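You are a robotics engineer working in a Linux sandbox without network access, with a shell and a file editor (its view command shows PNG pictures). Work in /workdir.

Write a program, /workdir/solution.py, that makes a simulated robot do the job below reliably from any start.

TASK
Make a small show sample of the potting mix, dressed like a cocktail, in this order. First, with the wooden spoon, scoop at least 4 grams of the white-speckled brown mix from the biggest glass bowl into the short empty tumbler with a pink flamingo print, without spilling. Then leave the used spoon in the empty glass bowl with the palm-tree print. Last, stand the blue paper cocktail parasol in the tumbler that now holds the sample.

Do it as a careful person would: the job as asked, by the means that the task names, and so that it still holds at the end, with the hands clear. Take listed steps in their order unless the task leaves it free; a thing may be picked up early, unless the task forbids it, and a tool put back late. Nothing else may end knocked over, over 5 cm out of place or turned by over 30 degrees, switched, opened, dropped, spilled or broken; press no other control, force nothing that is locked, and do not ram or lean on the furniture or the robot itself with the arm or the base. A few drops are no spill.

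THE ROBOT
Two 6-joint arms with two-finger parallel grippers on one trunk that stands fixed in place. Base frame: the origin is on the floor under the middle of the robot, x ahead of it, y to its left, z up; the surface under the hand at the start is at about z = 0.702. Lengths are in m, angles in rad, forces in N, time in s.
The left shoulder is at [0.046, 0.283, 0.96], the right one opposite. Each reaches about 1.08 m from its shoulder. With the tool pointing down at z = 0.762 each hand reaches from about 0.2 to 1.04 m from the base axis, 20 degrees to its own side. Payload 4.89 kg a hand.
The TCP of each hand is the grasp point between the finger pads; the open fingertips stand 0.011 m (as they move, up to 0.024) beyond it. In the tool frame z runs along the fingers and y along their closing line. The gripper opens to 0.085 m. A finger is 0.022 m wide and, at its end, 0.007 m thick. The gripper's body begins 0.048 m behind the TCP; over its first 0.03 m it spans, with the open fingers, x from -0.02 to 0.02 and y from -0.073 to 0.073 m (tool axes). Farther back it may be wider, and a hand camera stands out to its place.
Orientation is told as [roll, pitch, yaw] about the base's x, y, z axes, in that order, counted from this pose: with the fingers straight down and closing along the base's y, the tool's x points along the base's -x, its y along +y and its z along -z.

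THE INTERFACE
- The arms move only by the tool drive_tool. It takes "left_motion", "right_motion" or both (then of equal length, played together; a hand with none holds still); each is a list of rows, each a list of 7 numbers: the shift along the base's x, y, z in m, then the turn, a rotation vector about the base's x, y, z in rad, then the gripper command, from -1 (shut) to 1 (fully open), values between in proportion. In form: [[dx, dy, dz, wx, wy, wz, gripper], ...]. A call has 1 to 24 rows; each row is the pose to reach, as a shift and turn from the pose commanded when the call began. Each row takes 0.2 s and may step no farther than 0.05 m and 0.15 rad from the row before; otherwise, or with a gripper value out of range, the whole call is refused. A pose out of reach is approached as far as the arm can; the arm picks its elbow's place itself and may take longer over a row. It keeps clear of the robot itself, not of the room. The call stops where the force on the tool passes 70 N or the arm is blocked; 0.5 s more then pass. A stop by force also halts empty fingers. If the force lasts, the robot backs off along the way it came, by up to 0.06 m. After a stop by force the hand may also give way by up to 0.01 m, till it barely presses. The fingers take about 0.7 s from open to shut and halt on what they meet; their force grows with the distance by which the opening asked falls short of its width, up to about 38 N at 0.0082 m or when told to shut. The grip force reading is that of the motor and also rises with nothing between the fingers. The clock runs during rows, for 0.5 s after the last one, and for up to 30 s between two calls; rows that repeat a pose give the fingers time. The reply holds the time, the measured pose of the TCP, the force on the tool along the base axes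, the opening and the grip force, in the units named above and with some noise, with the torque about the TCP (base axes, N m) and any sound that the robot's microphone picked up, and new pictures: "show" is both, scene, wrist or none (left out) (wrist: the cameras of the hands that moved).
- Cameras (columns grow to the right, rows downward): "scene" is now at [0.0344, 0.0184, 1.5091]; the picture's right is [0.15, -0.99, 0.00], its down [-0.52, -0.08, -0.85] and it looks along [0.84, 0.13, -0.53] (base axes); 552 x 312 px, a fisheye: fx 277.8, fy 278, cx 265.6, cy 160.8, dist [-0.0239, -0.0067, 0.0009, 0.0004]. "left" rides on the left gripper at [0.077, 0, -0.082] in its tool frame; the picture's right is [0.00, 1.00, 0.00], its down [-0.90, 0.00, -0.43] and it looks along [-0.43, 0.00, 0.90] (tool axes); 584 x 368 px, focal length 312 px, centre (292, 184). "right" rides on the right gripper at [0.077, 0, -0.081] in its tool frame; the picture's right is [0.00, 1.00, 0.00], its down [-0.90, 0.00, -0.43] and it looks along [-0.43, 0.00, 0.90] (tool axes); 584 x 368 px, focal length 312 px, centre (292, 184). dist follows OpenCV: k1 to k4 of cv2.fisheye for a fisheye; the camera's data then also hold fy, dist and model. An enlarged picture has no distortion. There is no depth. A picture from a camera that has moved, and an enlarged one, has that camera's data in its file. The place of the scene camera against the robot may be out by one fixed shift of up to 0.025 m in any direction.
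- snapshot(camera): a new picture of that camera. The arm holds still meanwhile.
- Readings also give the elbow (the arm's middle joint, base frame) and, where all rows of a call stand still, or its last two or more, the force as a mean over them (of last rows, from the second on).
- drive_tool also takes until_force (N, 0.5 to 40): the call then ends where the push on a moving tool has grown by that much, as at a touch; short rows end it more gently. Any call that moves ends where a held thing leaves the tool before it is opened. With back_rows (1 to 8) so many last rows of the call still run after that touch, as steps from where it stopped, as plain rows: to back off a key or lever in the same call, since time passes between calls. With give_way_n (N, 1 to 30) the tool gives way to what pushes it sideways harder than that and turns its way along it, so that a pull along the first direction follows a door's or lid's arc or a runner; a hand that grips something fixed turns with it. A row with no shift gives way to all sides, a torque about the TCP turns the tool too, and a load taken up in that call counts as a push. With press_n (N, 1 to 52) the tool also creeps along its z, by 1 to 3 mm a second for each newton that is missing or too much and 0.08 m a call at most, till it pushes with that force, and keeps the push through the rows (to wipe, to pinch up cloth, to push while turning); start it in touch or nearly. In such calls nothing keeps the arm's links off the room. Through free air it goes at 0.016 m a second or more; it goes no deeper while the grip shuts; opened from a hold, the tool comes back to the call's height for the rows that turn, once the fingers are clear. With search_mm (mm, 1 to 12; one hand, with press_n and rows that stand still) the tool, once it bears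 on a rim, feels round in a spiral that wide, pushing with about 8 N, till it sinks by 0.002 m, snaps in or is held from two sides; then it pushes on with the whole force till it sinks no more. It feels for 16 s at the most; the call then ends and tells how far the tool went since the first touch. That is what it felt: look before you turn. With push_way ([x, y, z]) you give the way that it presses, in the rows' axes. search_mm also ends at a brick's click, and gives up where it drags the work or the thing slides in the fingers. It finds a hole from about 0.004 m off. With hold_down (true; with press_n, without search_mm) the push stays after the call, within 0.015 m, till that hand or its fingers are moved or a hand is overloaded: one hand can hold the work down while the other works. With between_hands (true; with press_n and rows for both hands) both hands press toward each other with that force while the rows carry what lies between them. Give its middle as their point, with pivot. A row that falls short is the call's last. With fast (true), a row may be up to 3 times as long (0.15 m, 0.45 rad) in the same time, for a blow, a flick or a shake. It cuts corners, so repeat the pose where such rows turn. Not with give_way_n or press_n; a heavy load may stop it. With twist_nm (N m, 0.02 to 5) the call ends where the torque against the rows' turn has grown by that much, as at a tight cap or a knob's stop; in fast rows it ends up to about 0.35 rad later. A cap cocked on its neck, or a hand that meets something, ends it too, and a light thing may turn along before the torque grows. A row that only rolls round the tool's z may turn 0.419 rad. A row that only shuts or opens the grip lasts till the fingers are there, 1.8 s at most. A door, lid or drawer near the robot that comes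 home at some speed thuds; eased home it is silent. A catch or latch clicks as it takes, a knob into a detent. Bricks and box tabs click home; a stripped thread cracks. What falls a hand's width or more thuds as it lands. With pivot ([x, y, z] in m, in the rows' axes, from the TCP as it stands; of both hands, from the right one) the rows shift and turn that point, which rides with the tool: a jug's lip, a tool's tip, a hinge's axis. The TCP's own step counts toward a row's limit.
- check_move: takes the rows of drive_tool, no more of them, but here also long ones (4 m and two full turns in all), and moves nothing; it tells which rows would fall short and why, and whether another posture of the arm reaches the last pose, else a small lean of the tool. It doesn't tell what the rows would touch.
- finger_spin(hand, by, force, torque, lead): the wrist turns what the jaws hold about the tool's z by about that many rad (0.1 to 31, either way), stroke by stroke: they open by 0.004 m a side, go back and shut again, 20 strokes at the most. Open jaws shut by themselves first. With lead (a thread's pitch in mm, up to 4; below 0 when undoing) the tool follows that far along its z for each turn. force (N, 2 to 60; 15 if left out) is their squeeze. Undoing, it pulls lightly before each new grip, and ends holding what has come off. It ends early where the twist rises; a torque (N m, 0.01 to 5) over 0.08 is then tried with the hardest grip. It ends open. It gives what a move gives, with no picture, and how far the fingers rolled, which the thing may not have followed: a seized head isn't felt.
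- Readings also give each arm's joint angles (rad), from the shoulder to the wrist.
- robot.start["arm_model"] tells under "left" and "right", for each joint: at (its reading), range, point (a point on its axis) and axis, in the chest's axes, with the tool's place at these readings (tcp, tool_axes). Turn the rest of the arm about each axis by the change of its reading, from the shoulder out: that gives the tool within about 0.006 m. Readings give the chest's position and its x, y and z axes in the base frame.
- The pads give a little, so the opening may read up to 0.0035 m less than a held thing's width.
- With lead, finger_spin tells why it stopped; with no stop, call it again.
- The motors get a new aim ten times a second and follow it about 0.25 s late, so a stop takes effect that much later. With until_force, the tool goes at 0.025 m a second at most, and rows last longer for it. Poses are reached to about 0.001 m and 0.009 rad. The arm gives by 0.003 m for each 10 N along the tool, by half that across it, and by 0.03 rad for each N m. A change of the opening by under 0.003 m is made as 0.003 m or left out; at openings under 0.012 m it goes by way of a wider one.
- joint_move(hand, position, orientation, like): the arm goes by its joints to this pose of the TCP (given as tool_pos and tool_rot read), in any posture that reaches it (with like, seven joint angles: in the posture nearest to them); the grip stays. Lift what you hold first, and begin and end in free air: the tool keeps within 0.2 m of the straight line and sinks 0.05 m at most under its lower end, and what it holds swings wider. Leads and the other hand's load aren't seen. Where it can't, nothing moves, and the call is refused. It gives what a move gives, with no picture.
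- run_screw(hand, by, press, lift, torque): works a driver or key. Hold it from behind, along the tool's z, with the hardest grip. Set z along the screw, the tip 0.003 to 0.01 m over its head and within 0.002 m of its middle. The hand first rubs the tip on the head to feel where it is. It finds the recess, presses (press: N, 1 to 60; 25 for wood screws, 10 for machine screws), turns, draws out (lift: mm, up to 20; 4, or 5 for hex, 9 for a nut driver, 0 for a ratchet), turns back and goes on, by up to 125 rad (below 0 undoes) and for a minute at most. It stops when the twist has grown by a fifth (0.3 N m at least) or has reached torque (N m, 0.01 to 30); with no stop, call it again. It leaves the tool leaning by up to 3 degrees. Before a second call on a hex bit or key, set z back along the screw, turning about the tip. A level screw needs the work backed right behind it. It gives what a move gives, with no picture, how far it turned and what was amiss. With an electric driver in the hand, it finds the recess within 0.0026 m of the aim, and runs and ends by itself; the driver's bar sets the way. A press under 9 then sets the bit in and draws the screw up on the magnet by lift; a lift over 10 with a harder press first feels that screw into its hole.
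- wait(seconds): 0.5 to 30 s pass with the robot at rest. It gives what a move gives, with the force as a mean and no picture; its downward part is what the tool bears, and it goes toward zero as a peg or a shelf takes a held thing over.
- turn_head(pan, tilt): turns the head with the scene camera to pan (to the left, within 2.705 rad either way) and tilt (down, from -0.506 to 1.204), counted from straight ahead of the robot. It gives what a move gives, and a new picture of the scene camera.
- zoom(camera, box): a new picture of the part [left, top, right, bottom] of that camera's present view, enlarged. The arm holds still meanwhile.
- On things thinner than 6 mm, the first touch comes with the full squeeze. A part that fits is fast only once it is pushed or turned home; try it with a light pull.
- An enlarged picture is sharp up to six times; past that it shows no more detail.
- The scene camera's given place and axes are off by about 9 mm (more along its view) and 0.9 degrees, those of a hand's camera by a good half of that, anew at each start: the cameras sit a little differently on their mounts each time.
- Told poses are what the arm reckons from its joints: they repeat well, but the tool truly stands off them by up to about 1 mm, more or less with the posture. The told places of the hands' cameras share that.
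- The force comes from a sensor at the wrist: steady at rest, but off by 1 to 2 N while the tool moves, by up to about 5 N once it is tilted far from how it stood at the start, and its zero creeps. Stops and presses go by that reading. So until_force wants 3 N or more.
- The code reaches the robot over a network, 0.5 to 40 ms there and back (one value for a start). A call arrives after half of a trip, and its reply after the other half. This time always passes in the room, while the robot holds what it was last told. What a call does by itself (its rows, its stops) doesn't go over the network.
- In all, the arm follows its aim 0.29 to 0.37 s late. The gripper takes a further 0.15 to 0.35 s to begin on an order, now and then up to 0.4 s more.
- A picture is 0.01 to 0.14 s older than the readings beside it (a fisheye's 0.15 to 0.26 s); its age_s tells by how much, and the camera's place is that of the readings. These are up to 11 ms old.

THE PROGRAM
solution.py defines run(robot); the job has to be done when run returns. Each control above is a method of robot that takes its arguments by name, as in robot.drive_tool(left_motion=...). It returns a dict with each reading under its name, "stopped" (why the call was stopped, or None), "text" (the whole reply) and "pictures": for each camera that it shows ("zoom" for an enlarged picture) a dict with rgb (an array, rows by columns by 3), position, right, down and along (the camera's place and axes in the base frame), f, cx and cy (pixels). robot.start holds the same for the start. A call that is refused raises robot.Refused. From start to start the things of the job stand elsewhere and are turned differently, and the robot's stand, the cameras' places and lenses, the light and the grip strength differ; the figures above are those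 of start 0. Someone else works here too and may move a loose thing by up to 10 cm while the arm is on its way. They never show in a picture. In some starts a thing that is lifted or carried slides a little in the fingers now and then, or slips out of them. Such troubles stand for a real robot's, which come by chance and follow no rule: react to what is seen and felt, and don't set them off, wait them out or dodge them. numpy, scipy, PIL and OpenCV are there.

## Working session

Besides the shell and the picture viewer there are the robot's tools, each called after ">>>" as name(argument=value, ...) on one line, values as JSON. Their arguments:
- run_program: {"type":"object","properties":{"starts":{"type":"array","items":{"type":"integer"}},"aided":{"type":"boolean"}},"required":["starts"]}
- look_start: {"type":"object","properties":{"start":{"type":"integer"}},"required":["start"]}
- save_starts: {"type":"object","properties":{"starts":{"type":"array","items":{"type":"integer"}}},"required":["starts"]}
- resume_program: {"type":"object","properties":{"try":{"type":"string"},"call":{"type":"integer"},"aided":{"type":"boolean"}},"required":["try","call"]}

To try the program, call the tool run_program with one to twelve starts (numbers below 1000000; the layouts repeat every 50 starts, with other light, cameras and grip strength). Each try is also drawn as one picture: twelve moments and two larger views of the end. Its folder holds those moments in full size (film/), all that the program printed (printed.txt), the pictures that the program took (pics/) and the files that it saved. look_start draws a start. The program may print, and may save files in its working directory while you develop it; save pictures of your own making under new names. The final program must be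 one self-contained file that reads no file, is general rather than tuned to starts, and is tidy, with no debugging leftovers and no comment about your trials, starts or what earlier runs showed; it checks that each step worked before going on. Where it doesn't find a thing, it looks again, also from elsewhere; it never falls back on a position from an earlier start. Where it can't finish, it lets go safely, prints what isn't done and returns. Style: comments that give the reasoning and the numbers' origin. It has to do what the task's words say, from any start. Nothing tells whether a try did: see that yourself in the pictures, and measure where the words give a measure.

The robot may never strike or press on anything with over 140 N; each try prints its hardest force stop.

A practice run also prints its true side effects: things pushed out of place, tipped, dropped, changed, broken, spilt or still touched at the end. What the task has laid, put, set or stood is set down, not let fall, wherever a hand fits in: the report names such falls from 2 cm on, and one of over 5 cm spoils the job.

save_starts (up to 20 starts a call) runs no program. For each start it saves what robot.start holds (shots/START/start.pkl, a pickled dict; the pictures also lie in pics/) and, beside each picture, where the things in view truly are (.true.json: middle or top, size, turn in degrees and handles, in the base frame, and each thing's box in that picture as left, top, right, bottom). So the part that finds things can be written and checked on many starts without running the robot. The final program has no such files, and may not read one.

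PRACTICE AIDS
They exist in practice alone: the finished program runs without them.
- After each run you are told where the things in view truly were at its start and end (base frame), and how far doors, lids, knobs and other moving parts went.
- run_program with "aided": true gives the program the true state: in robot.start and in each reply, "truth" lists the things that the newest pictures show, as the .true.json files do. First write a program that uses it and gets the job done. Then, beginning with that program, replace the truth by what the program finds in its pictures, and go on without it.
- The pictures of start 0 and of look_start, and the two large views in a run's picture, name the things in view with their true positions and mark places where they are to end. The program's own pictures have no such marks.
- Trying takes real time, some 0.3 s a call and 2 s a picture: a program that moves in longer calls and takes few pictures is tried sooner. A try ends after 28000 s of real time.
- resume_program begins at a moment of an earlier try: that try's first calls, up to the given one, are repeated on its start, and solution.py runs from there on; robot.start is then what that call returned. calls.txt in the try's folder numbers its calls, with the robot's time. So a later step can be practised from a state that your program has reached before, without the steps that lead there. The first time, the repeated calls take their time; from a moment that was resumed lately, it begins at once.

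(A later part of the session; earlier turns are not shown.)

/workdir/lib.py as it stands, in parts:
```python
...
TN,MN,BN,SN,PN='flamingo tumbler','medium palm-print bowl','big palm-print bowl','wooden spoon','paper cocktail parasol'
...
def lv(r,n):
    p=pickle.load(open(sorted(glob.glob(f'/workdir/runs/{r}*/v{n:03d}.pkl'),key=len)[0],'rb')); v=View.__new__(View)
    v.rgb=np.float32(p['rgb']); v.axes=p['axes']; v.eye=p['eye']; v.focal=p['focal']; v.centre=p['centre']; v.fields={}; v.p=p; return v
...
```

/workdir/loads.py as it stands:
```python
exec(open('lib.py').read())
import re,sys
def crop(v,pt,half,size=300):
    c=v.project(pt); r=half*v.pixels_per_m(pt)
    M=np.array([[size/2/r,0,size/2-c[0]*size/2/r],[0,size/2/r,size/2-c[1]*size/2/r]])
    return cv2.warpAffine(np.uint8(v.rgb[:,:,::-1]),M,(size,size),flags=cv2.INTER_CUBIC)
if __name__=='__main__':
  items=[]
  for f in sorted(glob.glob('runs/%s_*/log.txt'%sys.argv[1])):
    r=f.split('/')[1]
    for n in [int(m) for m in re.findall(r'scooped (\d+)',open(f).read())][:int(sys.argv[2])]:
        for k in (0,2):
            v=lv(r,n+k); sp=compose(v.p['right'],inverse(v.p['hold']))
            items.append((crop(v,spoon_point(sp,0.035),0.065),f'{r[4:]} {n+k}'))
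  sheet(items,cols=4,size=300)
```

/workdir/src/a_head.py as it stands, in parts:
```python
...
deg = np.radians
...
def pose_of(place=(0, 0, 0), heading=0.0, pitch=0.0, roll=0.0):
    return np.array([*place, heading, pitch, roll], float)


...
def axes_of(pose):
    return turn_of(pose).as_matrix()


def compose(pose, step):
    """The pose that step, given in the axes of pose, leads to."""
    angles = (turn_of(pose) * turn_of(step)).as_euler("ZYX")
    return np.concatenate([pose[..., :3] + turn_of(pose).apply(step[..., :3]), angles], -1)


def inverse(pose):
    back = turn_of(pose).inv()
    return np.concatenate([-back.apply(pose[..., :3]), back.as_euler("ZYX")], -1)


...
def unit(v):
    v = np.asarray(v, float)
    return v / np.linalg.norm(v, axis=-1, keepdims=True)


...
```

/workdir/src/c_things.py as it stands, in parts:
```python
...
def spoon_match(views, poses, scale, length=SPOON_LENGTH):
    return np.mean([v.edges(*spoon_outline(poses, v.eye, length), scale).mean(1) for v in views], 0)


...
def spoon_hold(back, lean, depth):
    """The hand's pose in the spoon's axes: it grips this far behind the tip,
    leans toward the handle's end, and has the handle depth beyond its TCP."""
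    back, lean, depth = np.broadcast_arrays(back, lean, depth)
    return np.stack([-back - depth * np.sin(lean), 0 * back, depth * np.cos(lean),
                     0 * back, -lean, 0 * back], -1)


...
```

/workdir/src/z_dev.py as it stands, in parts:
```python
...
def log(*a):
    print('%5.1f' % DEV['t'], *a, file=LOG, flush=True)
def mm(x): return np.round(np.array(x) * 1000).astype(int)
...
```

View /workdir/view/a.png

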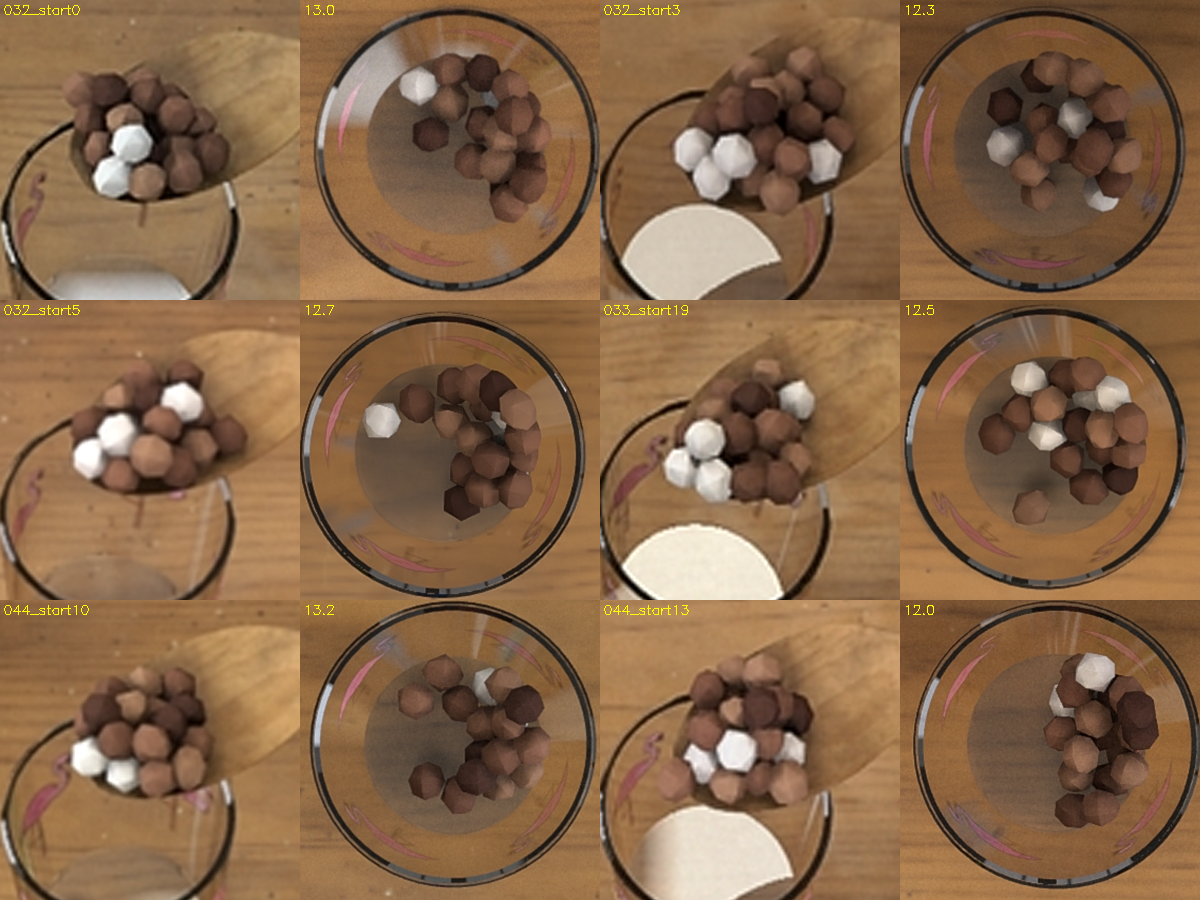

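```bash
cd /workdir && cat > t11.py <<'E'
exec(open('loads.py').read().rsplit("if __name__",1)[0])
rows=[]
for f in sorted(glob.glob('runs/04[45]*/log.txt')+glob.glob('runs/03[23]*/log.txt')):
    r=f.split('/')[1]
    for m in re.finditer(r' hold (\d+) \[ *(-?\d+) +(-?\d+)\] (-?[\d.]+) q ([\d.]+)',open(f).read()):
        n=int(m[1]); v=lv(r,n); t=v.p['truth'][SN]; hand=v.p['right']; hold=v.p['hold']
        est=compose(hand,inverse(hold)); c=np.array(t['centre']); h=np.array(t['handles'][0])
        e=(c-est[:3])@axes_of(est)+[0.1495,0,-0.002]
        s=np.sign(h[2]-c[2]+0.002) or 1
        true=pose_of(c,est[3],deg(t['tilt'])*s); true=compose(true,pose_of((0.1495,0,-0.002)))
        th=compose(inverse(true),hand)
        f3=lambda H:(-(-H[0]-H[2]*np.tan(-H[4]))*-1000, np.degrees(-H[4]))
        rows.append((r,n,v.p['stack'].split('>')[1] if '>' in v.p['stack'] else '',true,hold))
        if 'pour' in v.p['stack']: print(r[1:3],r[9:],n,'prior %.0f %.1f'%f3(hold),'true %.0f %.1f'%f3(th),'fit',m[2],m[4],m[5],'| pitch est %.1f tilt %d'%(np.degrees(est[4]),t['tilt']), mm(h-c)[2])
pickle.dump(rows,open('view/holds.pkl','wb')); print(len(rows))
E
python3 t11.py | awk 'NR%2==1' | head -60
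```

```text
32 0 23 prior 144 36.9 true 139 34.8 fit -144 36.5 0.29 | pitch est -3.0 tilt 5 -5.0
32 1 32 prior 143 36.0 true 140 34.9 fit -145 35.9 0.29 | pitch est -2.9 tilt 4 -4.0
32 12 46 prior 141 36.5 true 135 32.4 fit -142 38.1 0.31 | pitch est -2.9 tilt 7 -3.0
32 12 60 prior 136 35.6 true 135 32.8 fit -141 37.0 0.34 | pitch est -3.1 tilt 6 -3.0
32 3 23 prior 139 35.9 true 137 34.7 fit -147 32.4 0.30 | pitch est -2.8 tilt 4 -4.0
32 4 23 prior 138 35.7 true 142 34.9 fit -147 35.5 0.33 | pitch est -3.2 tilt 4 -4.0
32 5 29 prior 144 36.4 true 142 36.3 fit -149 35.6 0.34 | pitch est -2.9 tilt 3 -5.0
32 6 24 prior 144 35.8 true 143 35.0 fit -149 36.9 0.22 | pitch est -3.2 tilt 4 -4.0
32 9 37 prior 137 36.1 true 128 30.7 fit -137 34.0 0.29 | pitch est -2.5 tilt 8 -6.0
33 1 25 prior 143 36.2 true 124 32.3 fit -143 35.2 0.20 | pitch est -3.1 tilt 7 -5.0
33 1 40 prior 141 35.9 true 131 33.0 fit -140 38.8 0.31 | pitch est -3.2 tilt 6 -2.0
33 12 25 prior 140 36.9 true 139 31.7 fit -144 33.8 0.33 | pitch est -2.9 tilt 8 -7.0
33 15 27 prior 140 36.3 true 139 35.2 fit -145 36.4 0.28 | pitch est -2.9 tilt 4 -4.0
33 16 35 prior 149 36.5 true 142 35.3 fit -151 34.6 0.28 | pitch est -2.8 tilt 4 -5.0
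33 16 50 prior 136 35.9 true 135 27.8 fit -141 37.0 0.31 | pitch est -2.9 tilt 11 -4.0
33 17 25 prior 144 35.6 true 141 34.6 fit -147 35.7 0.32 | pitch est -3.0 tilt 4 -5.0
33 17 40 prior 144 34.2 true 143 30.3 fit -147 34.8 0.25 | pitch est -3.1 tilt 7 -4.0
33 18 25 prior 138 36.4 true 121 32.4 fit -129 34.6 0.22 | pitch est -2.9 tilt 7 -6.0
33 19 25 prior 145 36.9 true 143 36.6 fit -150 36.4 0.30 | pitch est -2.7 tilt 3 -4.0
44 10 26 prior 141 35.9 true 139 34.6 fit -145 34.6 0.32 | pitch est -2.7 tilt 4 -3.0
44 13 26 prior 136 35.4 true 140 35.2 fit -145 35.4 0.25 | pitch est -2.8 tilt 3 -4.0
44 2 26 prior 141 36.1 true 143 36.2 fit -148 36.9 0.30 | pitch est -3.1 tilt 3 -3.0
44 54 26 prior 141 36.4 true 134 33.3 fit -141 37.3 0.30 | pitch est -2.9 tilt 6 -3.0
44 54 41 prior 139 36.4 true 137 31.5 fit -142 36.1 0.30 | pitch est -3.1 tilt 8 -5.0
44 56 26 prior 141 36.6 true 135 32.9 fit -142 34.9 0.28 | pitch est -3.2 tilt 7 -4.0
44 62 40 prior 144 36.0 true 140 35.0 fit -147 34.9 0.29 | pitch est -3.0 tilt 4 -5.0
44 7 26 prior 139 36.0 true 135 32.2 fit -142 39.9 0.32 | pitch est -3.2 tilt 7 -2.0
44 8 26 prior 144 36.7 true 126 31.7 fit -142 35.9 0.20 | pitch est -3.0 tilt 8 -6.0
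45 11 26 prior 144 36.8 true 143 35.8 fit -147 36.3 0.22 | pitch est -3.0 tilt 4 -5.0
45 11 41 prior 140 36.0 true 141 32.7 fit -145 35.3 0.29 | pitch est -2.7 tilt 6 -4.0
45 14 26 prior 144 35.9 true 133 45.7 fit -143 42.3 0.32 | pitch est -2.8 tilt 7 1.0
45 57 26 prior 142 36.1 true 139 34.0 fit -145 37.0 0.35 | pitch est -2.9 tilt 5 -4.0
45 58 26 prior 144 36.6 true 129 32.4 fit -143 29.1 0.22 | pitch est -2.8 tilt 7 -4.0
45 58 41 prior 141 36.6 true 134 32.6 fit -141 37.8 0.35 | pitch est -3.0 tilt 7 -3.0
45 62 26 prior 143 36.1 true 142 36.0 fit -147 36.1 0.29 | pitch est -2.9 tilt 3 -4.0
45 62 41 prior 140 35.6 true 140 28.6 fit -145 36.6 0.31 | pitch est -3.0 tilt 10 -4.0
45 65 26 prior 143 37.0 true 140 35.9 fit -145 37.0 0.32 | pitch est -2.9 tilt 4 -5.0
45 66 26 prior 142 36.4 true 141 36.3 fit -145 36.1 0.28 | pitch est -2.9 tilt 3 -4.0
45 66 41 prior 141 36.2 true 141 34.0 fit -147 36.1 0.31 | pitch est -2.8 tilt 5 -5.0
45 69 26 prior 141 36.8 true 136 33.7 fit -142 33.9 0.28 | pitch est -2.9 tilt 6 -4.0
45 69 41 prior 140 37.0 true 138 36.1 fit -142 33.9 0.26 | pitch est -3.1 tilt 4 -5.0
45 69 56 prior 143 36.1 true 131 31.6 fit -140 32.1 0.21 | pitch est -2.5 tilt 7 -3.0
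254
```

```bash
cd /workdir && cat > t12.py <<'E'
exec(open('loads.py').read().rsplit("if __name__",1)[0])
rows=pickle.load(open('view/holds.pkl','rb'))
out=[]
for r,n,st,_,hold in rows:
    v=lv(r,n); t=v.p['truth'][SN]; hand=v.p['right']; c=np.array(t['centre']); h=np.array(t['handles'][0])
    est=compose(hand,inverse(hold)); pitch=np.arcsin(np.clip((h[2]-c[2]+0.002)/0.06,-1,1))
    tip=compose(pose_of(c,est[3],pitch),pose_of((0.1495,0,-0.002)))[:3]
    lean = -hold[4]; back, depth = -hold[0] - hold[2] * np.tan(lean), hold[2] / np.cos(lean)
    across = pose_of(unit(np.cross(axes_of(est)[:, 0], hand[:3] - v.eye)))
    g=np.array(list(itertools.product(back + np.arange(-0.024, 0.0121, 0.002), lean + deg(np.arange(-9, 20, 1.0)), np.arange(-0.004, 0.005, 0.002))))
    poses = compose(hand, inverse(spoon_hold(g[:, 0], g[:, 1], depth)))
    q=spoon_match([v], poses + g[:, 2:] * across, 0.0025)
    out.append(dict(r=r,n=n,st=v.p['stack'],d=g-[back,lean,0],q=q,err=(tip-poses[:,:3])@axes_of(est),lean=lean))
pickle.dump(out,open('view/holdq.pkl','wb'))
E
time python3 t12.py
cat > t13.py <<'E'
import pickle,numpy as np,itertools
O=pickle.load(open('view/holdq.pkl','rb'))
def kind(o): return 'pour' if 'pour' in o['st'] else 'scoop' if 'scoop' in o['st'] else 'lay-work' if o['lean']>0.45 else 'carry'
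def ev(f,name):
    R={}
    for o in O:
        if o['r']=='033_start13': continue
        s=o['q']-f(o['d']); k=np.argmax(s); R.setdefault(kind(o),[]).append(np.r_[o['err'][k][[0,2]]*1000])
    print('%-26s'%name,' | '.join('%s x %4.1f/%3.1f/%2.0f z %4.1f/%3.1f/%2.0f'%(k[:5],np.mean(np.array(E)[:,0]),np.std(np.array(E)[:,0]),np.abs(E).max(0)[0],np.mean(np.array(E)[:,1]),np.std(np.array(E)[:,1]),np.abs(E).max(0)[1]) for k,E in sorted(R.items())))
ev(lambda d:0.05*(d[:,0]/0.01)**2+0.1*abs(d[:,1])+0.02*(d[:,2]/0.004)**2,'old')
ev(lambda d:1e3*(abs(d[:,0])+abs(d[:,1])),'none')
for a,b,c in itertools.product((0.01,0.03),(0.3,0.8),(1,3)):
    ev(lambda d:a*abs(d[:,0]/0.01)*np.where(d[:,0]>0,3,1)+b*np.minimum(abs(d[:,1]),0.15)*np.where(d[:,1]<0,c,1)+0.02*(d[:,2]/0.004)**2,str((a,b,c)))
E
python3 t13.py
```

```text
old                        carry x -1.1/3.0/ 9 z -2.2/3.3/ 9 | lay-w x -2.5/2.8/ 9 z -2.0/2.6/ 7 | pour x -2.6/2.3/12 z -3.1/4.4/24 | scoop x -2.7/2.5/ 9 z -0.9/2.0/ 5
none                       carry x -1.7/3.4/13 z -8.4/13.9/74 | lay-w x -3.8/4.1/17 z -1.5/5.2/18 | pour x -4.3/4.2/18 z -2.7/4.2/22 | scoop x -1.2/1.9/ 7 z -1.3/2.3/ 6
(0.01, 0.3, 1)             carry x -0.7/2.9/ 9 z -2.6/3.0/ 9 | lay-w x -1.3/3.3/10 z -2.5/2.7/ 7 | pour x -1.9/1.5/ 6 z -2.6/3.7/17 | scoop x -2.5/2.5/ 9 z -1.0/1.9/ 5
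(0.01, 0.3, 3)             carry x -0.8/3.0/ 9 z -2.4/3.2/ 9 | lay-w x -2.0/3.7/12 z -1.8/3.0/ 7 | pour x -1.7/1.6/ 5 z -1.8/3.4/17 | scoop x -2.7/2.5/ 9 z -0.9/2.1/ 5
(0.01, 0.8, 1)             carry x -0.7/2.9/ 9 z -2.6/3.0/ 9 | lay-w x -1.9/3.7/12 z -2.0/3.0/ 7 | pour x -1.9/1.5/ 5 z -2.4/3.6/20 | scoop x -2.3/2.6/ 9 z -1.1/2.2/ 6
(0.01, 0.8, 3)             carry x -1.2/2.7/ 9 z -2.0/2.9/ 9 | lay-w x -3.3/4.2/12 z -0.8/3.4/ 7 | pour x -1.7/1.6/ 5 z -2.1/3.5/20 | scoop x -2.3/2.6/ 9 z -1.1/2.2/ 6
(0.03, 0.3, 1)             carry x -0.8/2.8/ 9 z -2.5/3.1/ 9 | lay-w x -0.7/2.3/ 5 z -2.8/2.5/ 7 | pour x -1.9/1.6/ 6 z -2.6/3.7/17 | scoop x -1.5/2.1/ 9 z -1.3/1.9/ 5
(0.03, 0.3, 3)             carry x -0.9/2.9/11 z -2.3/3.2/ 9 | lay-w x -1.4/2.6/10 z -1.9/2.8/ 7 | pour x -1.7/1.6/ 6 z -1.9/3.5/17 | scoop x -1.7/2.2/ 9 z -1.2/1.9/ 5
(0.03, 0.8, 1)             carry x -0.7/2.5/ 7 z -2.6/2.9/ 9 | lay-w x -1.1/2.7/10 z -2.4/2.7/ 7 | pour x -2.0/1.9/10 z -2.7/3.9/22 | scoop x -1.5/2.2/ 9 z -1.4/2.0/ 6
(0.03, 0.8, 3)             carry x -1.1/2.5/11 z -2.1/2.8/ 9 | lay-w x -3.0/3.5/13 z -0.8/3.6/ 7 | pour x -1.9/2.0/10 z -2.3/3.9/22 | scoop x -1.6/2.2/ 9 z -1.2/2.2/ 6
real	0m22.018s
user	0m19.653s
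sys	0m2.528s
```

```bash
cd /workdir && ls && wc -l src/*.py && cat mk.sh ed.py
```

```text
base.py
ed.py
ex1.py
ex10.py
ex10h.py
ex11.py
ex12.py
ex13.py
ex14.py
ex2.py
ex3.py
ex4.py
ex5.py
ex6.py
ex7.py
ex8.py
ex8h.py
ex9.py
exp_drop.py
exp_lie.py
exp_par.py
exp_rec.py
final_v1.py
kin.py
lib.py
loads.py
mk.sh
mont.py
pics
rep.py
runs
shots
sm.py
solution.py
src
src_bak1
src_bak2
src_bak3
start0
t.py
t10.py
t11.py
t12.py
t13.py
t2.py
t3.py
t4.py
t5.py
t6.py
t7.py
t8.py
t9.py
tab.py
view
  147 src/a_head.py
  163 src/b_view.py
  248 src/c_things.py
  245 src/d_robot.py
  549 src/e_job.py
   80 src/z_dev.py
 1432 total
#!/bin/sh
# ./mk.sh  -> dev build ; ./mk.sh final -> final build
if [ "$1" = final ]; then cat src/[a-y]_*.py > solution.py; else cat src/*_*.py > solution.py; fi
python3 -c "import ast;ast.parse(open('solution.py').read())" && wc -l solution.py
def sub(path, old, new):
    path = 'src/' + {'a':'a_head','b':'b_view','c':'c_things','d':'d_robot','e':'e_job','z':'z_dev'}[path] + '.py'
    s = open(path).read()
    assert s.count(old) == 1, (path, old, s.count(old))
    open(path, 'w').write(s.replace(old, new))
```

```bash
cd /workdir && cat src/a_head.py src/b_view.py
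```

```text
"""Scoop a sample of potting mix into the flamingo tumbler, leave the spoon in
the empty palm-tree bowl, and stand the paper parasol in the tumbler.

The right hand works the spoon and the left hand the parasol. Things are found
by fitting their outlines to pictures. A hand camera measures them first; the
head camera is then matched to those measurements and watches the work, since
things may be moved meanwhile and held things may slide or slip.

Lengths are in m and angles in rad. Sizes of things were measured in
pictures; sizes of the gripper come from the robot's description.
"""
import itertools
from collections import namedtuple
from contextlib import suppress
from functools import cached_property

import cv2
import numpy as np
from scipy.interpolate import PchipInterpolator
from scipy.optimize import least_squares
from scipy.spatial.transform import Rotation

deg = np.radians
UP = np.array([0.0, 0.0, 1.0])
TABLE = 0.702

# Glassware: the radius of the rim's middle line, the rim's height, and the
# radius of the floor, which lies 0.009 above the table in all of them.
Glass = namedtuple("Glass", "name radius rim floor")
BIG = Glass("big bowl", 0.1120, TABLE + 0.113, 0.060)
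EMPTY = Glass("empty bowl", 0.0835, TABLE + 0.081, 0.048)
SMALL = Glass("small bowl", 0.0705, TABLE + 0.073, 0.040)
TUMBLER = Glass("tumbler", 0.0350, TABLE + 0.085, 0.033)
FLOOR = TABLE + 0.009
MIX = TABLE + 0.063           # the surface of the mix in the big bowl
GRAIN = 0.011                 # a grain's diameter

SPOON_LENGTH = 0.299
SPOON_HEAD = (0.0425, 0.024)  # half axes of its oval head
NECK = 0.13                   # from the tip, enough to take in head and neck
HANDLE = 0.006                # half the handle's thickness

CANOPY = 0.0314               # radius of the parasol's paper
KNOB = 0.004                  # thickness of the knob on top of it
APEX = 0.0113                 # the paper's peak, above the plane of its edge
STICK_TIP = 0.082             # below that plane

# A hand's axes: z runs up the fingers, y along their closing line, and x away
# from the camera. At zero angles they are the base's axes.
OPEN = 0.085
AJAR = 0.028                  # enough to pass over the spoon's handle
FINGERTIP = 0.024             # beyond the TCP, when nearly shut
CAMERA_AT = np.array([-0.077, 0.0, 0.082])
CAMERA_AXES = np.array([(0, 1, 0), (0.902, 0, 0.432), (0.432, 0, -0.902)]).T


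class GiveUp(Exception):
    """The job can't go on safely."""


class Slipped(Exception):
    """The held thing has left the fingers."""


# ---------------------------------------------------------------- geometry

# A pose is (x, y, z, heading, pitch, roll); a positive pitch dips its x axis.

def pose_of(place=(0, 0, 0), heading=0.0, pitch=0.0, roll=0.0):
    return np.array([*place, heading, pitch, roll], float)


def turn_of(pose):
    return Rotation.from_euler("ZYX", pose[..., 3:])


def axes_of(pose):
    return turn_of(pose).as_matrix()


def compose(pose, step):
    """The pose that step, given in the axes of pose, leads to."""
    angles = (turn_of(pose) * turn_of(step)).as_euler("ZYX")
    return np.concatenate([pose[..., :3] + turn_of(pose).apply(step[..., :3]), angles], -1)


def inverse(pose):
    back = turn_of(pose).inv()
    return np.concatenate([-back.apply(pose[..., :3]), back.as_euler("ZYX")], -1)


def raised(pose, by):
    return pose + pose_of(by * UP)


def unit(v):
    v = np.asarray(v, float)
    return v / np.linalg.norm(v, axis=-1, keepdims=True)


def level(heading):
    """The horizontal unit vector with this heading."""
    return np.array([np.cos(heading), np.sin(heading), 0.0])


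def at(place, height):
    return np.array([place[0], place[1], height])


def apart(a, b):
    """Distance on the table's plan."""
    return float(np.hypot(a[0] - b[0], a[1] - b[1]))


def circle(radius, count=72):
    """Points and tangents of a level circle about the origin."""
    angles = np.arange(count) * 2 * np.pi / count
    c, s = np.cos(angles), np.sin(angles)
    return radius * np.stack([c, s, 0 * c], -1), np.stack([-s, c, 0 * c], -1)


def square(half, cell):
    """A grid of points on a level square about the origin."""
    x, y = np.meshgrid(*[np.arange(-half, half + cell / 2, cell)] * 2)
    return np.dstack([x, y, 0 * x])


def disc(radius):
    points = square(radius, radius / 50)
    return points[np.linalg.norm(points, axis=-1) < radius]


def climb(score, start, steps, halvings=3):
    """Pattern search for the best score; score takes many guesses at once."""
    best, steps = np.array(start, float), np.array(steps, float)
    moves = np.array(list(itertools.product(*[(0, -1, 1) if s else (0,) for s in steps])))
    for _ in range(halvings + 1):
        for _ in range(8):
            scores = score(best + moves * steps)
            pick = int(np.argmax(scores))
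            best = best + moves[pick] * steps
            if pick == 0:
                break
        steps = steps / 2
    return best, float(scores[pick])


# ---------------------------------------------------------------- pictures

def blur(image, sigma):
    return cv2.GaussianBlur(image, (0, 0), sigma)


def lookup(image, pixels, outside=0.0):
    """Image values at pixel places; pixel centres lie at half numbers."""
    flat = np.float32(pixels).reshape(-1, 2) - 0.5
    padded = np.pad(flat, ((0, -len(flat) % 1024), (0, 0))).reshape(-1, 1024, 2)
    values = cv2.remap(image, padded, None, cv2.INTER_LINEAR,
                       borderMode=cv2.BORDER_CONSTANT, borderValue=(outside,) * 4)
    values = values.reshape((-1,) + image.shape[2:])[:len(flat)]
    return values.reshape(pixels.shape[:-1] + image.shape[2:])


def edge_field(rgb, scale):
    """Direction of the edges at a scale in pixels, as cos and sin of twice the
    gradient's angle. Glass shows dark or bright with the light, so polarity is
    dropped; steps under about 15 % (wood grain, noise) count for little."""
    sigma = max(0.7, 0.3 * scale)
    smooth = blur(np.log(rgb + 12.0), sigma)
    gy, gx = np.gradient(smooth * sigma, axis=(0, 1))
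    xx, yy, xy = (gx * gx).mean(2), (gy * gy).mean(2), (gx * gy).mean(2)
    field = np.dstack([xx - yy, 2 * xy]) / (xx + yy + 0.045 ** 2)[..., None]
    return blur(np.float32(field), max(0.6, 0.6 * scale))


class View:
    """A picture without distortion, with its camera's corrected place."""

    def __init__(self, picture, turn=np.eye(3), shift=0.0):
        self.rgb = np.float32(picture["rgb"])
        self.axes = turn @ np.array([picture[k] for k in ("right", "down", "along")]).T
        self.eye = np.array(picture["position"]) + shift
        self.focal = picture["f"]
        self.centre = np.array([picture["cx"], picture["cy"]])
        self.fields = {}

    def project(self, points):
        local = (points - self.eye) @ self.axes
        return self.centre + self.focal * local[..., :2] / np.maximum(local[..., 2:], 1e-3)

    def rays(self, pixels):
        flat = (np.asarray(pixels, float) - self.centre) / self.focal
        return unit(np.concatenate([flat, np.ones_like(flat[..., :1])], -1) @ self.axes.T)

    def on_plane(self, pixels, height):
        rays = self.rays(pixels)
        return self.eye + rays * (height - self.eye[2]) / np.minimum(rays[..., 2:], -1e-3)

    def pixels_per_m(self, point):
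        return self.focal / max((point - self.eye) @ self.axes[:, 2], 0.02)

    def shows(self, points):
        pixels = self.project(points)
        return np.all((pixels > 1) & (pixels < np.array(self.rgb.shape[1::-1]) - 1), -1)

    @cached_property
    def masks(self):
        """Pixels by colour, from log ratios that shadows don't change. Wood,
        glare and all, has red/green at 0.7 of green/blue; what its pixels show
        beyond that is the camera's colour cast, and is taken off."""
        r, g, b = np.moveaxis(np.log(blur(self.rgb, 0.7) + 8.0), -1, 0)
        rg, gb = r - g, g - b
        red = rg - 0.7 * gb
        red -= np.median(np.append(red[(abs(gb - 0.45) < 0.15) & (abs(red) < 0.15)], 0))
        masks = dict(wood=(abs(red) < 0.1) & (gb > 0.1),
                     brown=(red > 0.1) & (gb > 0.03),
                     pink=(red > 0.2) & (gb < 0.03),
                     green=(red < -0.25) & (gb > 0.15),
                     blue=(rg < -0.42) & (gb < -0.22),  # the arms' caps reach -0.37
                     white=(abs(rg) < 0.15) & (abs(gb) < 0.15) & (g > np.median(g) + 0.2))
        return {name: np.float32(mask) for name, mask in masks.items()}

    def has(self, colour, points):
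        """For each point, whether the picture shows this colour at its place."""
        return lookup(self.masks[colour], self.project(points))

    def edges(self, points, tangents, scale):
        """How well an edge runs along each tangent at each point, up to 1."""
        size = scale * self.pixels_per_m(points.reshape(-1, 3).mean(0))
        octave = round(2 * np.log2(max(size, 1.0))) / 2
        if octave not in self.fields:
            self.fields[octave] = edge_field(self.rgb, 2 ** octave)
        pixels = self.project(points)
        u, v = np.moveaxis(self.project(points + 1e-3 * tangents) - pixels, -1, 0)
        field = lookup(self.fields[octave], pixels)
        return (field[..., 0] * (v * v - u * u) - field[..., 1] * 2 * u * v) / (u * u + v * v + 1e-9)


def scan(view, middle, half, shapes, count):
    """Slide flat outlines (points, tangents) over a level plane. Gives the best
    separate matches as (place, index of the outline)."""
    cell = 0.002
    reach = int(max(np.abs(points[:, :2]).max() for points, _ in shapes) / cell) + 2
    grid = middle + square(half + reach * cell, cell)
    sigma = max(0.3, 0.4 * cell * view.pixels_per_m(middle))
    rgb = lookup(blur(view.rgb, sigma), view.project(grid))
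    seen = cv2.erode(np.uint8(view.shows(grid)), np.ones((5, 5)))
    field = edge_field(rgb, 2.0) * seen[..., None]
    maps = []
    for points, tangents in shapes:
        cols, rows = np.rint(points[:, :2] / cell).astype(int).T + reach
        u, v = tangents[:, 0], tangents[:, 1]
        total = 0.0
        for k, weight in enumerate((v * v - u * u, -2 * u * v)):
            kernel = np.zeros((2 * reach + 1,) * 2, np.float32)
            np.add.at(kernel, (rows, cols), weight / len(points))
            total = total + cv2.filter2D(field[..., k], -1, kernel)
        maps.append(total[reach:-reach, reach:-reach])
    best, which = np.max(maps, 0), np.argmax(maps, 0)
    rows, cols = np.nonzero(best == cv2.dilate(best, np.ones((13, 13))))
    order = np.argsort(-best[rows, cols])[:count]
    return [(grid[r + reach, c + reach], which[r, c]) for r, c in zip(rows[order], cols[order])]


def mount_error(pictures):
    """How a hand camera sits off its told place, as a pose in its own axes.
    The open fingers are the one thing in view whose place is known exactly.
    They are grey and the table is orange, so the most orange value of each
    pixel over several pictures leaves their silhouette."""
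    rgb = np.float32([p["rgb"] for p in pictures])
    warm = ((rgb[..., 0] - rgb[..., 2]) / (rgb[..., 0] + rgb[..., 2] + 60)).max(0)
    warm = np.minimum(warm, np.median(warm))
    # Three edges of each pad (0.022 wide, 0.007 thick, ending 0.011 beyond the
    # TCP, its corners rounded off by 0.001), each with its outward direction.
    edges = [((-0.010, 0.0440, -0.0098), (-0.010, 0.0490, -0.0098), (0, 0, -1)),
             ((-0.007, 0.0425, -0.011), (0.007, 0.0425, -0.011), (0, -1, 0)),
             ((0.011, 0.0425, -0.005), (0.011, 0.0425, 0.015), (0, -1, 0))]
    sides = [(1, 1, 1), (1, -1, 1)]
    points = np.vstack([np.linspace(a, b, 8) * s for a, b, _ in edges for s in sides])
    outward = np.vstack([np.tile(n, (8, 1)) * s for _, _, n in edges for s in sides])
    focal, centre = pictures[0]["f"], np.array([pictures[0]["cx"], pictures[0]["cy"]])

    def contrast(guesses, image, gap):
        def shade(hand_points):
            local = ((hand_points - CAMERA_AT) @ CAMERA_AXES - guesses[:, None, :3]) @ axes_of(guesses)
            return lookup(image, centre + focal * local[..., :2] / local[..., 2:]).mean(1)
        return shade(points + gap * outward) - shade(points - gap * outward)

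    error = pose_of()
    for sigma, gap, roll in ((8, 0.003, 0), (3, 0.001, 0), (1.2, 0.0004, 0.004)):
        image = blur(warm, sigma)
        error, _ = climb(lambda g: contrast(g, image, gap), error, [gap, gap, gap, roll, 0, 0])
    return error


def head_error(eye, seen, measured):
    """The (turn, shift) of the head camera that puts the seen points' rays
    through the measured points, and whether that explains them all."""
    def misfit(x):
        offsets = measured - eye - x[3:]
        rays = Rotation.from_rotvec(x[:3]).apply(unit(seen - eye))
        misses = offsets - rays * np.linalg.norm(offsets, axis=1, keepdims=True)
        # Each term in units of its usual size: 1 mm for a measurement, and the
        # robot's stated errors for the camera's axes and place.
        return np.r_[misses.ravel() / 0.001, x[:3] / deg(0.9), x[3:] / 0.017]

    fit = least_squares(misfit, np.zeros(6))
    return (Rotation.from_rotvec(fit.x[:3]).as_matrix(), fit.x[3:]), np.abs(fit.fun).max() < 3.5
```

```bash
cd /workdir && cat src/c_things.py
```

```text
# ---------------------------------------------------------------- glassware

def fit_rim(view, glass, place):
    """Refine the middle of a rim. Gives it, and how much of the rim shows."""
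    points, tangents = circle(glass.radius)
    best = at(place, glass.rim)
    for scale in (0.005, 0.0025):
        best, quality = climb(lambda g: view.edges(g[:, None] + points, tangents, scale).mean(1),
                              best, [scale / 2, scale / 2, 0])
    return best, quality


def find_rims(view, glass, place, half, count=4):
    """Rims of this size near a place, as (middle, quality), the best first."""
    peaks = scan(view, at(place, glass.rim), half, [circle(glass.radius, 120)], count)
    return sorted((fit_rim(view, glass, p) for p, _ in peaks), key=lambda fit: -fit[1])


def print_share(view, glass, middle, colour):
    """The share of the glass's wall that shows this colour."""
    wall = [at(middle, FLOOR + k * (glass.rim - FLOOR))
            + circle(glass.floor + np.sqrt(k) * (glass.radius - glass.floor), 120)[0]
            for k in np.linspace(0.2, 0.9, 20)]
    return view.has(colour, np.array(wall)).mean()


def is_described(view, glass, middle):
    """Whether the glass at this place is the one that the task describes."""
    if glass is BIG:
        mix = at(middle, MIX) + disc(0.07)
        return view.has("brown", mix).mean() > 0.25 and view.has("white", mix).mean() > 0.03
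    # The table shows through an empty one; half way up, since its floor may glare.
    empty = view.has("wood", at(middle, FLOOR + 0.04) + disc(glass.floor)).mean() > 0.25
    return empty and print_share(view, glass, middle, "green" if glass is EMPTY else "pink") > 0.015


def count_grains(view, middle):
    """A count of the grains in the tumbler, seen from above, that errs low:
    hidden grains are missed, and white ones, which look like glints, left out."""
    share = view.has("brown", at(middle, FLOOR + GRAIN) + disc(TUMBLER.floor)).mean()
    return share * (2 * TUMBLER.floor / GRAIN) ** 2


# ---------------------------------------------------------------- spoon

# The spoon's pose is that of its tip, on the handle's middle line. Its x axis
# points out of the tip, and the head's hollow faces along its z axis.

def spoon_point(pose, back=SPOON_LENGTH / 2):
    """The point of the handle's middle line this far behind the tip."""
    return pose[:3] - back * axes_of(pose)[:, 0]


def spoon_outline(poses, eye, length=SPOON_LENGTH):
    """Silhouette points and tangents for many poses, seen from eye."""
    axes = axes_of(poses).transpose(0, 2, 1)
    tip, along = poses[:, None, :3], axes[:, :1]
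    a, b = SPOON_HEAD
    angles = np.linspace(-2.8, 2.8, 40)  # the neck takes the rest of the oval
    c, s = np.cos(angles), np.sin(angles)
    points = [tip + np.stack([a * (c - 1), b * s, 0 * c + 0.005], -1) @ axes]
    tangents = [unit(np.stack([-a * s, b * c, 0 * c], -1)) @ axes]
    back = np.arange(0.09, length - 0.008, 0.01)[:, None]
    middle = tip - back * along
    # The handle widens from 0.011 at the neck to 0.013 at its end.
    side = unit(np.cross(along, middle - eye)) * (0.0049 + 0.0054 * back)
    for sign in (1, -1):
        points.append(middle + sign * side)
        tangents.append(np.broadcast_to(along, middle.shape))
    return np.concatenate(points, 1), np.concatenate(tangents, 1)


def spoon_rim(pose):
    """Points round the spoon as seen from above."""
    return spoon_outline(pose[None], pose[:3] + UP)[0][0]


def spoon_match(views, poses, scale, length=SPOON_LENGTH):
    return np.mean([v.edges(*spoon_outline(poses, v.eye, length), scale).mean(1) for v in views], 0)


def fit_spoon(views, pose, length=SPOON_LENGTH):
    """Refine the pose of a resting spoon; gives it and the fit's quality. Its
    height and pitch stay as they are unless there are two views to tell them."""
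    to_tip = pose_of((length / 2, 0, 0))
    best = compose(pose, -to_tip)
    free = len(views) > 1
    for scale in (0.005, 0.002):
        steps = scale * np.array([0.5, 0.5, 0.5 * free, 4, 4 * free, 0])
        best, quality = climb(lambda g: spoon_match(views, compose(g, to_tip), scale, length), best, steps)
    return compose(best, to_tip), quality


def measure_spoon(views, pose):
    """As fit_spoon, from a view from above and another. Seen aslant on the table,
    its shadow can pass for it, so if it may be lying flat the first view decides."""
    pose, quality = fit_spoon(views, pose)
    tip, end = (views[0].on_plane(views[0].project(spoon_point(pose, back)), TABLE + HANDLE)
                for back in (0, SPOON_LENGTH))
    flat, _ = fit_spoon(views[:1], pose_of(tip, np.arctan2(tip[1] - end[1], tip[0] - end[0])))
    return flat if spoon_match(views, flat[None], 0.002)[0] > 0.7 * quality else pose, quality


def find_spoons(view, place, half, glass=None):
    """Spoons near a place, as (pose, quality), the best first: lying on the
    table, or else leaning in a glass. The head and neck are looked for first."""
    # The height of the head's middle, and the pitch. In a bowl the handle leans
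    # on the rim, and the head rests on the floor or on the mix.
    height, pitch = {None: (TABLE + HANDLE, 0), BIG: (MIX + 0.008, deg(22)),
                     EMPTY: (FLOOR + 0.022, deg(29))}[glass]
    to_tip = pose_of((SPOON_HEAD[0], 0, 0))
    poses = compose(np.array([pose_of(heading=h, pitch=pitch) for h in deg(np.arange(0, 360, 7.5))]), to_tip)
    middle = at(place, height)
    shapes = []
    for points, tangents in zip(*spoon_outline(poses, view.eye - middle, NECK)):
        flat, ahead = (view.on_plane(view.project(middle + p), height) - middle
                       for p in (points, points + 1e-3 * tangents))
        shapes.append((flat, unit(ahead - flat)))
    fits = []
    for spot, k in scan(view, middle, half, shapes, 5):
        pose, quality = fit_spoon([view], poses[k] + pose_of(spot))
        # Other things can have such an outline, but not the colour as well.
        wood = view.has("wood", spoon_point(pose, np.linspace(0.01, NECK)[:, None])).mean()
        fits.append((pose, quality * min(1, wood / 0.7)))
    return sorted(fits, key=lambda fit: -fit[1])


def spoon_hold(back, lean, depth):
    """The hand's pose in the spoon's axes: it grips this far behind the tip,
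    leans toward the handle's end, and has the handle depth beyond its TCP."""
    back, lean, depth = np.broadcast_arrays(back, lean, depth)
    return np.stack([-back - depth * np.sin(lean), 0 * back, depth * np.cos(lean),
                     0 * back, -lean, 0 * back], -1)


def fit_hold(view, hand, hold):
    """Refine the hand's hold on the spoon; gives it and the fit's quality. The
    spoon may have slid or pivoted between the pads. Its depth can't be told
    from the camera's own error, so a shift across it is let be."""
    lean = -hold[4]
    back, depth = -hold[0] - hold[2] * np.tan(lean), hold[2] / np.cos(lean)
    across = pose_of(unit(np.cross(axes_of(compose(hand, inverse(hold)))[:, 0], hand[:3] - view.eye)))

    def score(g, scale):
        poses = compose(hand, inverse(spoon_hold(g[:, 0], g[:, 1], depth)))
        # Seen from behind, a slide looks much like a pivot, but is seldom over 0.005.
        doubt = 0.05 * ((g[:, 0] - back) / 0.01) ** 2 + 0.1 * abs(g[:, 1] - lean) + 0.02 * (g[:, 2] / 0.004) ** 2
        return spoon_match([view], poses + g[:, 2:] * across, scale) - doubt

    guesses = np.array(list(itertools.product(back + np.arange(-0.021, 0.007, 0.003),
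                                              lean + deg(np.arange(-9, 48, 1.5)),
                                              np.arange(-0.004, 0.005, 0.002))))
    best = guesses[np.argmax(score(guesses, 0.003))]
    best, quality = climb(lambda g: score(g, 0.002), best, [0.001, 0.01, 0.001])
    return spoon_hold(best[0], best[1], depth), quality


# ---------------------------------------------------------------- parasol

# The parasol's pose is that of the middle of its paper's edge; its z axis runs
# up the stick.

COMPASS = circle(1, 48)[0][:, :2]
PAPER = np.vstack([circle(CANOPY)[0], APEX * UP])


def canopy_reach(view):
    """How far the largest blue patch reaches, in pixels, in each direction of the
    compass; or None. A patch that runs out of the picture doesn't count, since
    its size is unknown."""
    blue = np.uint8(view.masks["blue"])
    # From below, the ribs cut the paper into sectors, which are joined again.
    joint = np.ones((max(5, int(np.sqrt(blue.sum()) / 7)) | 1,) * 2)
    patches, _ = cv2.findContours(cv2.morphologyEx(blue, cv2.MORPH_CLOSE, joint),
                                  cv2.RETR_EXTERNAL, cv2.CHAIN_APPROX_SIMPLE)
    corner = np.array(blue.shape[::-1]) - 1
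    edge = max((p for p in patches if np.all((p > 0) & (p < corner))), key=cv2.contourArea, default=None)
    if edge is None or cv2.contourArea(edge) < 40:
        return None
    # However blurred, the true edge lies half way between the tones on its two sides.
    patch = cv2.fillConvexPoly(0 * blue, cv2.convexHull(edge), 1)
    near, around = (cv2.dilate(patch, np.ones((size, size))) > 0 for size in (5, 13))
    tone = blur(view.rgb[..., 2] - view.rgb[..., 0], 0.7)
    half = (np.median(tone[patch * blue > 0]) + np.median(tone[around & ~near])) / 2
    pixels = np.argwhere(near & (tone > max(half, 5)))[:, ::-1] + 0.5
    return (pixels @ COMPASS.T).max(0) if len(pixels) else None


def guess_canopy(view):
    """A rough place from one view, or None. The paper's width tells its distance."""
    reach = canopy_reach(view)
    if reach is None:
        return None
    pixel, width = 2 * reach @ COMPASS / len(COMPASS), (reach + np.roll(reach, len(COMPASS) // 2)).max()
    place = view.eye + view.rays(pixel) * 2 * CANOPY * view.focal / width
    return place if place[2] > TABLE + 0.02 else view.on_plane(pixel, TABLE + 0.02)


def fit_canopy(views, poses):
    """Refine guesses of the parasol's pose. Gives the best, and the usual miss of
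    the paper's outline, which is endless where a view shows no paper. One view
    can't tell which way it leans, so that is only fitted to two or more."""
    reaches = [canopy_reach(view) for view in views]
    if any(reach is None for reach in reaches):
        return poses[0], np.inf
    free = np.eye(6)[[0, 1, 2, 4, 5] if len(views) > 1 else [0, 1, 2]]

    def refine(pose):
        def misfit(x):
            guess = compose(pose, x @ free)
            paper = guess[:3] + turn_of(guess).apply(PAPER)
            return np.concatenate([((view.project(paper) @ COMPASS.T).max(0) - reach) / view.pixels_per_m(pose[:3])
                                   for view, reach in zip(views, reaches)])

        rough = least_squares(misfit, np.zeros(len(free)))
        # Where fingers hide the paper's edge, the outline's miss counts for little.
        fit = least_squares(misfit, rough.x, loss="cauchy", f_scale=0.0003)
        return fit.cost, compose(pose, fit.x @ free), float(np.median(np.abs(fit.fun)))

    return min(map(refine, poses), key=lambda fit: fit[0])[1:]


def measure_canopy(views, place):
    """As fit_canopy, for a parasol that may stand, lie or be upside down."""
    leans = itertools.product(range(0, 360, 90), (30, 75, 110))
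    fit = fit_canopy(views, [pose_of(place, *deg(lean)) for lean in leans])

    def likeness(fit):
        """The paper's outline is much the same either way up. But from the side the
        stick shows, and its top is 0.9 blue while the ribs leave 0.7 of its underside."""
        middle, axes = fit[0][:3], axes_of(fit[0])
        stick = middle - np.linspace(0.03, 0.075, 20)[:, None] * axes[:, 2]
        paper = middle + disc(0.8 * CANOPY) @ axes.T
        return sum(view.edges(stick, axes[:, 2], 0.004).mean()
                   + 2 * unit(view.eye - middle) @ axes[:, 2] * (view.has("blue", paper).mean() - 0.8)
                   for view in views)

    return max(fit, fit_canopy(views, [compose(fit[0], pose_of(roll=np.pi))]), key=likeness)


def tilt_of(pose):
    return np.arccos(np.clip(axes_of(pose)[2, 2], -1, 1))


def parasol_hold(height, lean, corner=0.0):
    """The hand's pose in the parasol's axes: its fingers lean this far from the
    stick, and their tips meet it at this height, corner off their middle."""
    return compose(pose_of(height * UP, pitch=lean), pose_of((-np.sign(lean) * corner, 0, FINGERTIP)))
```

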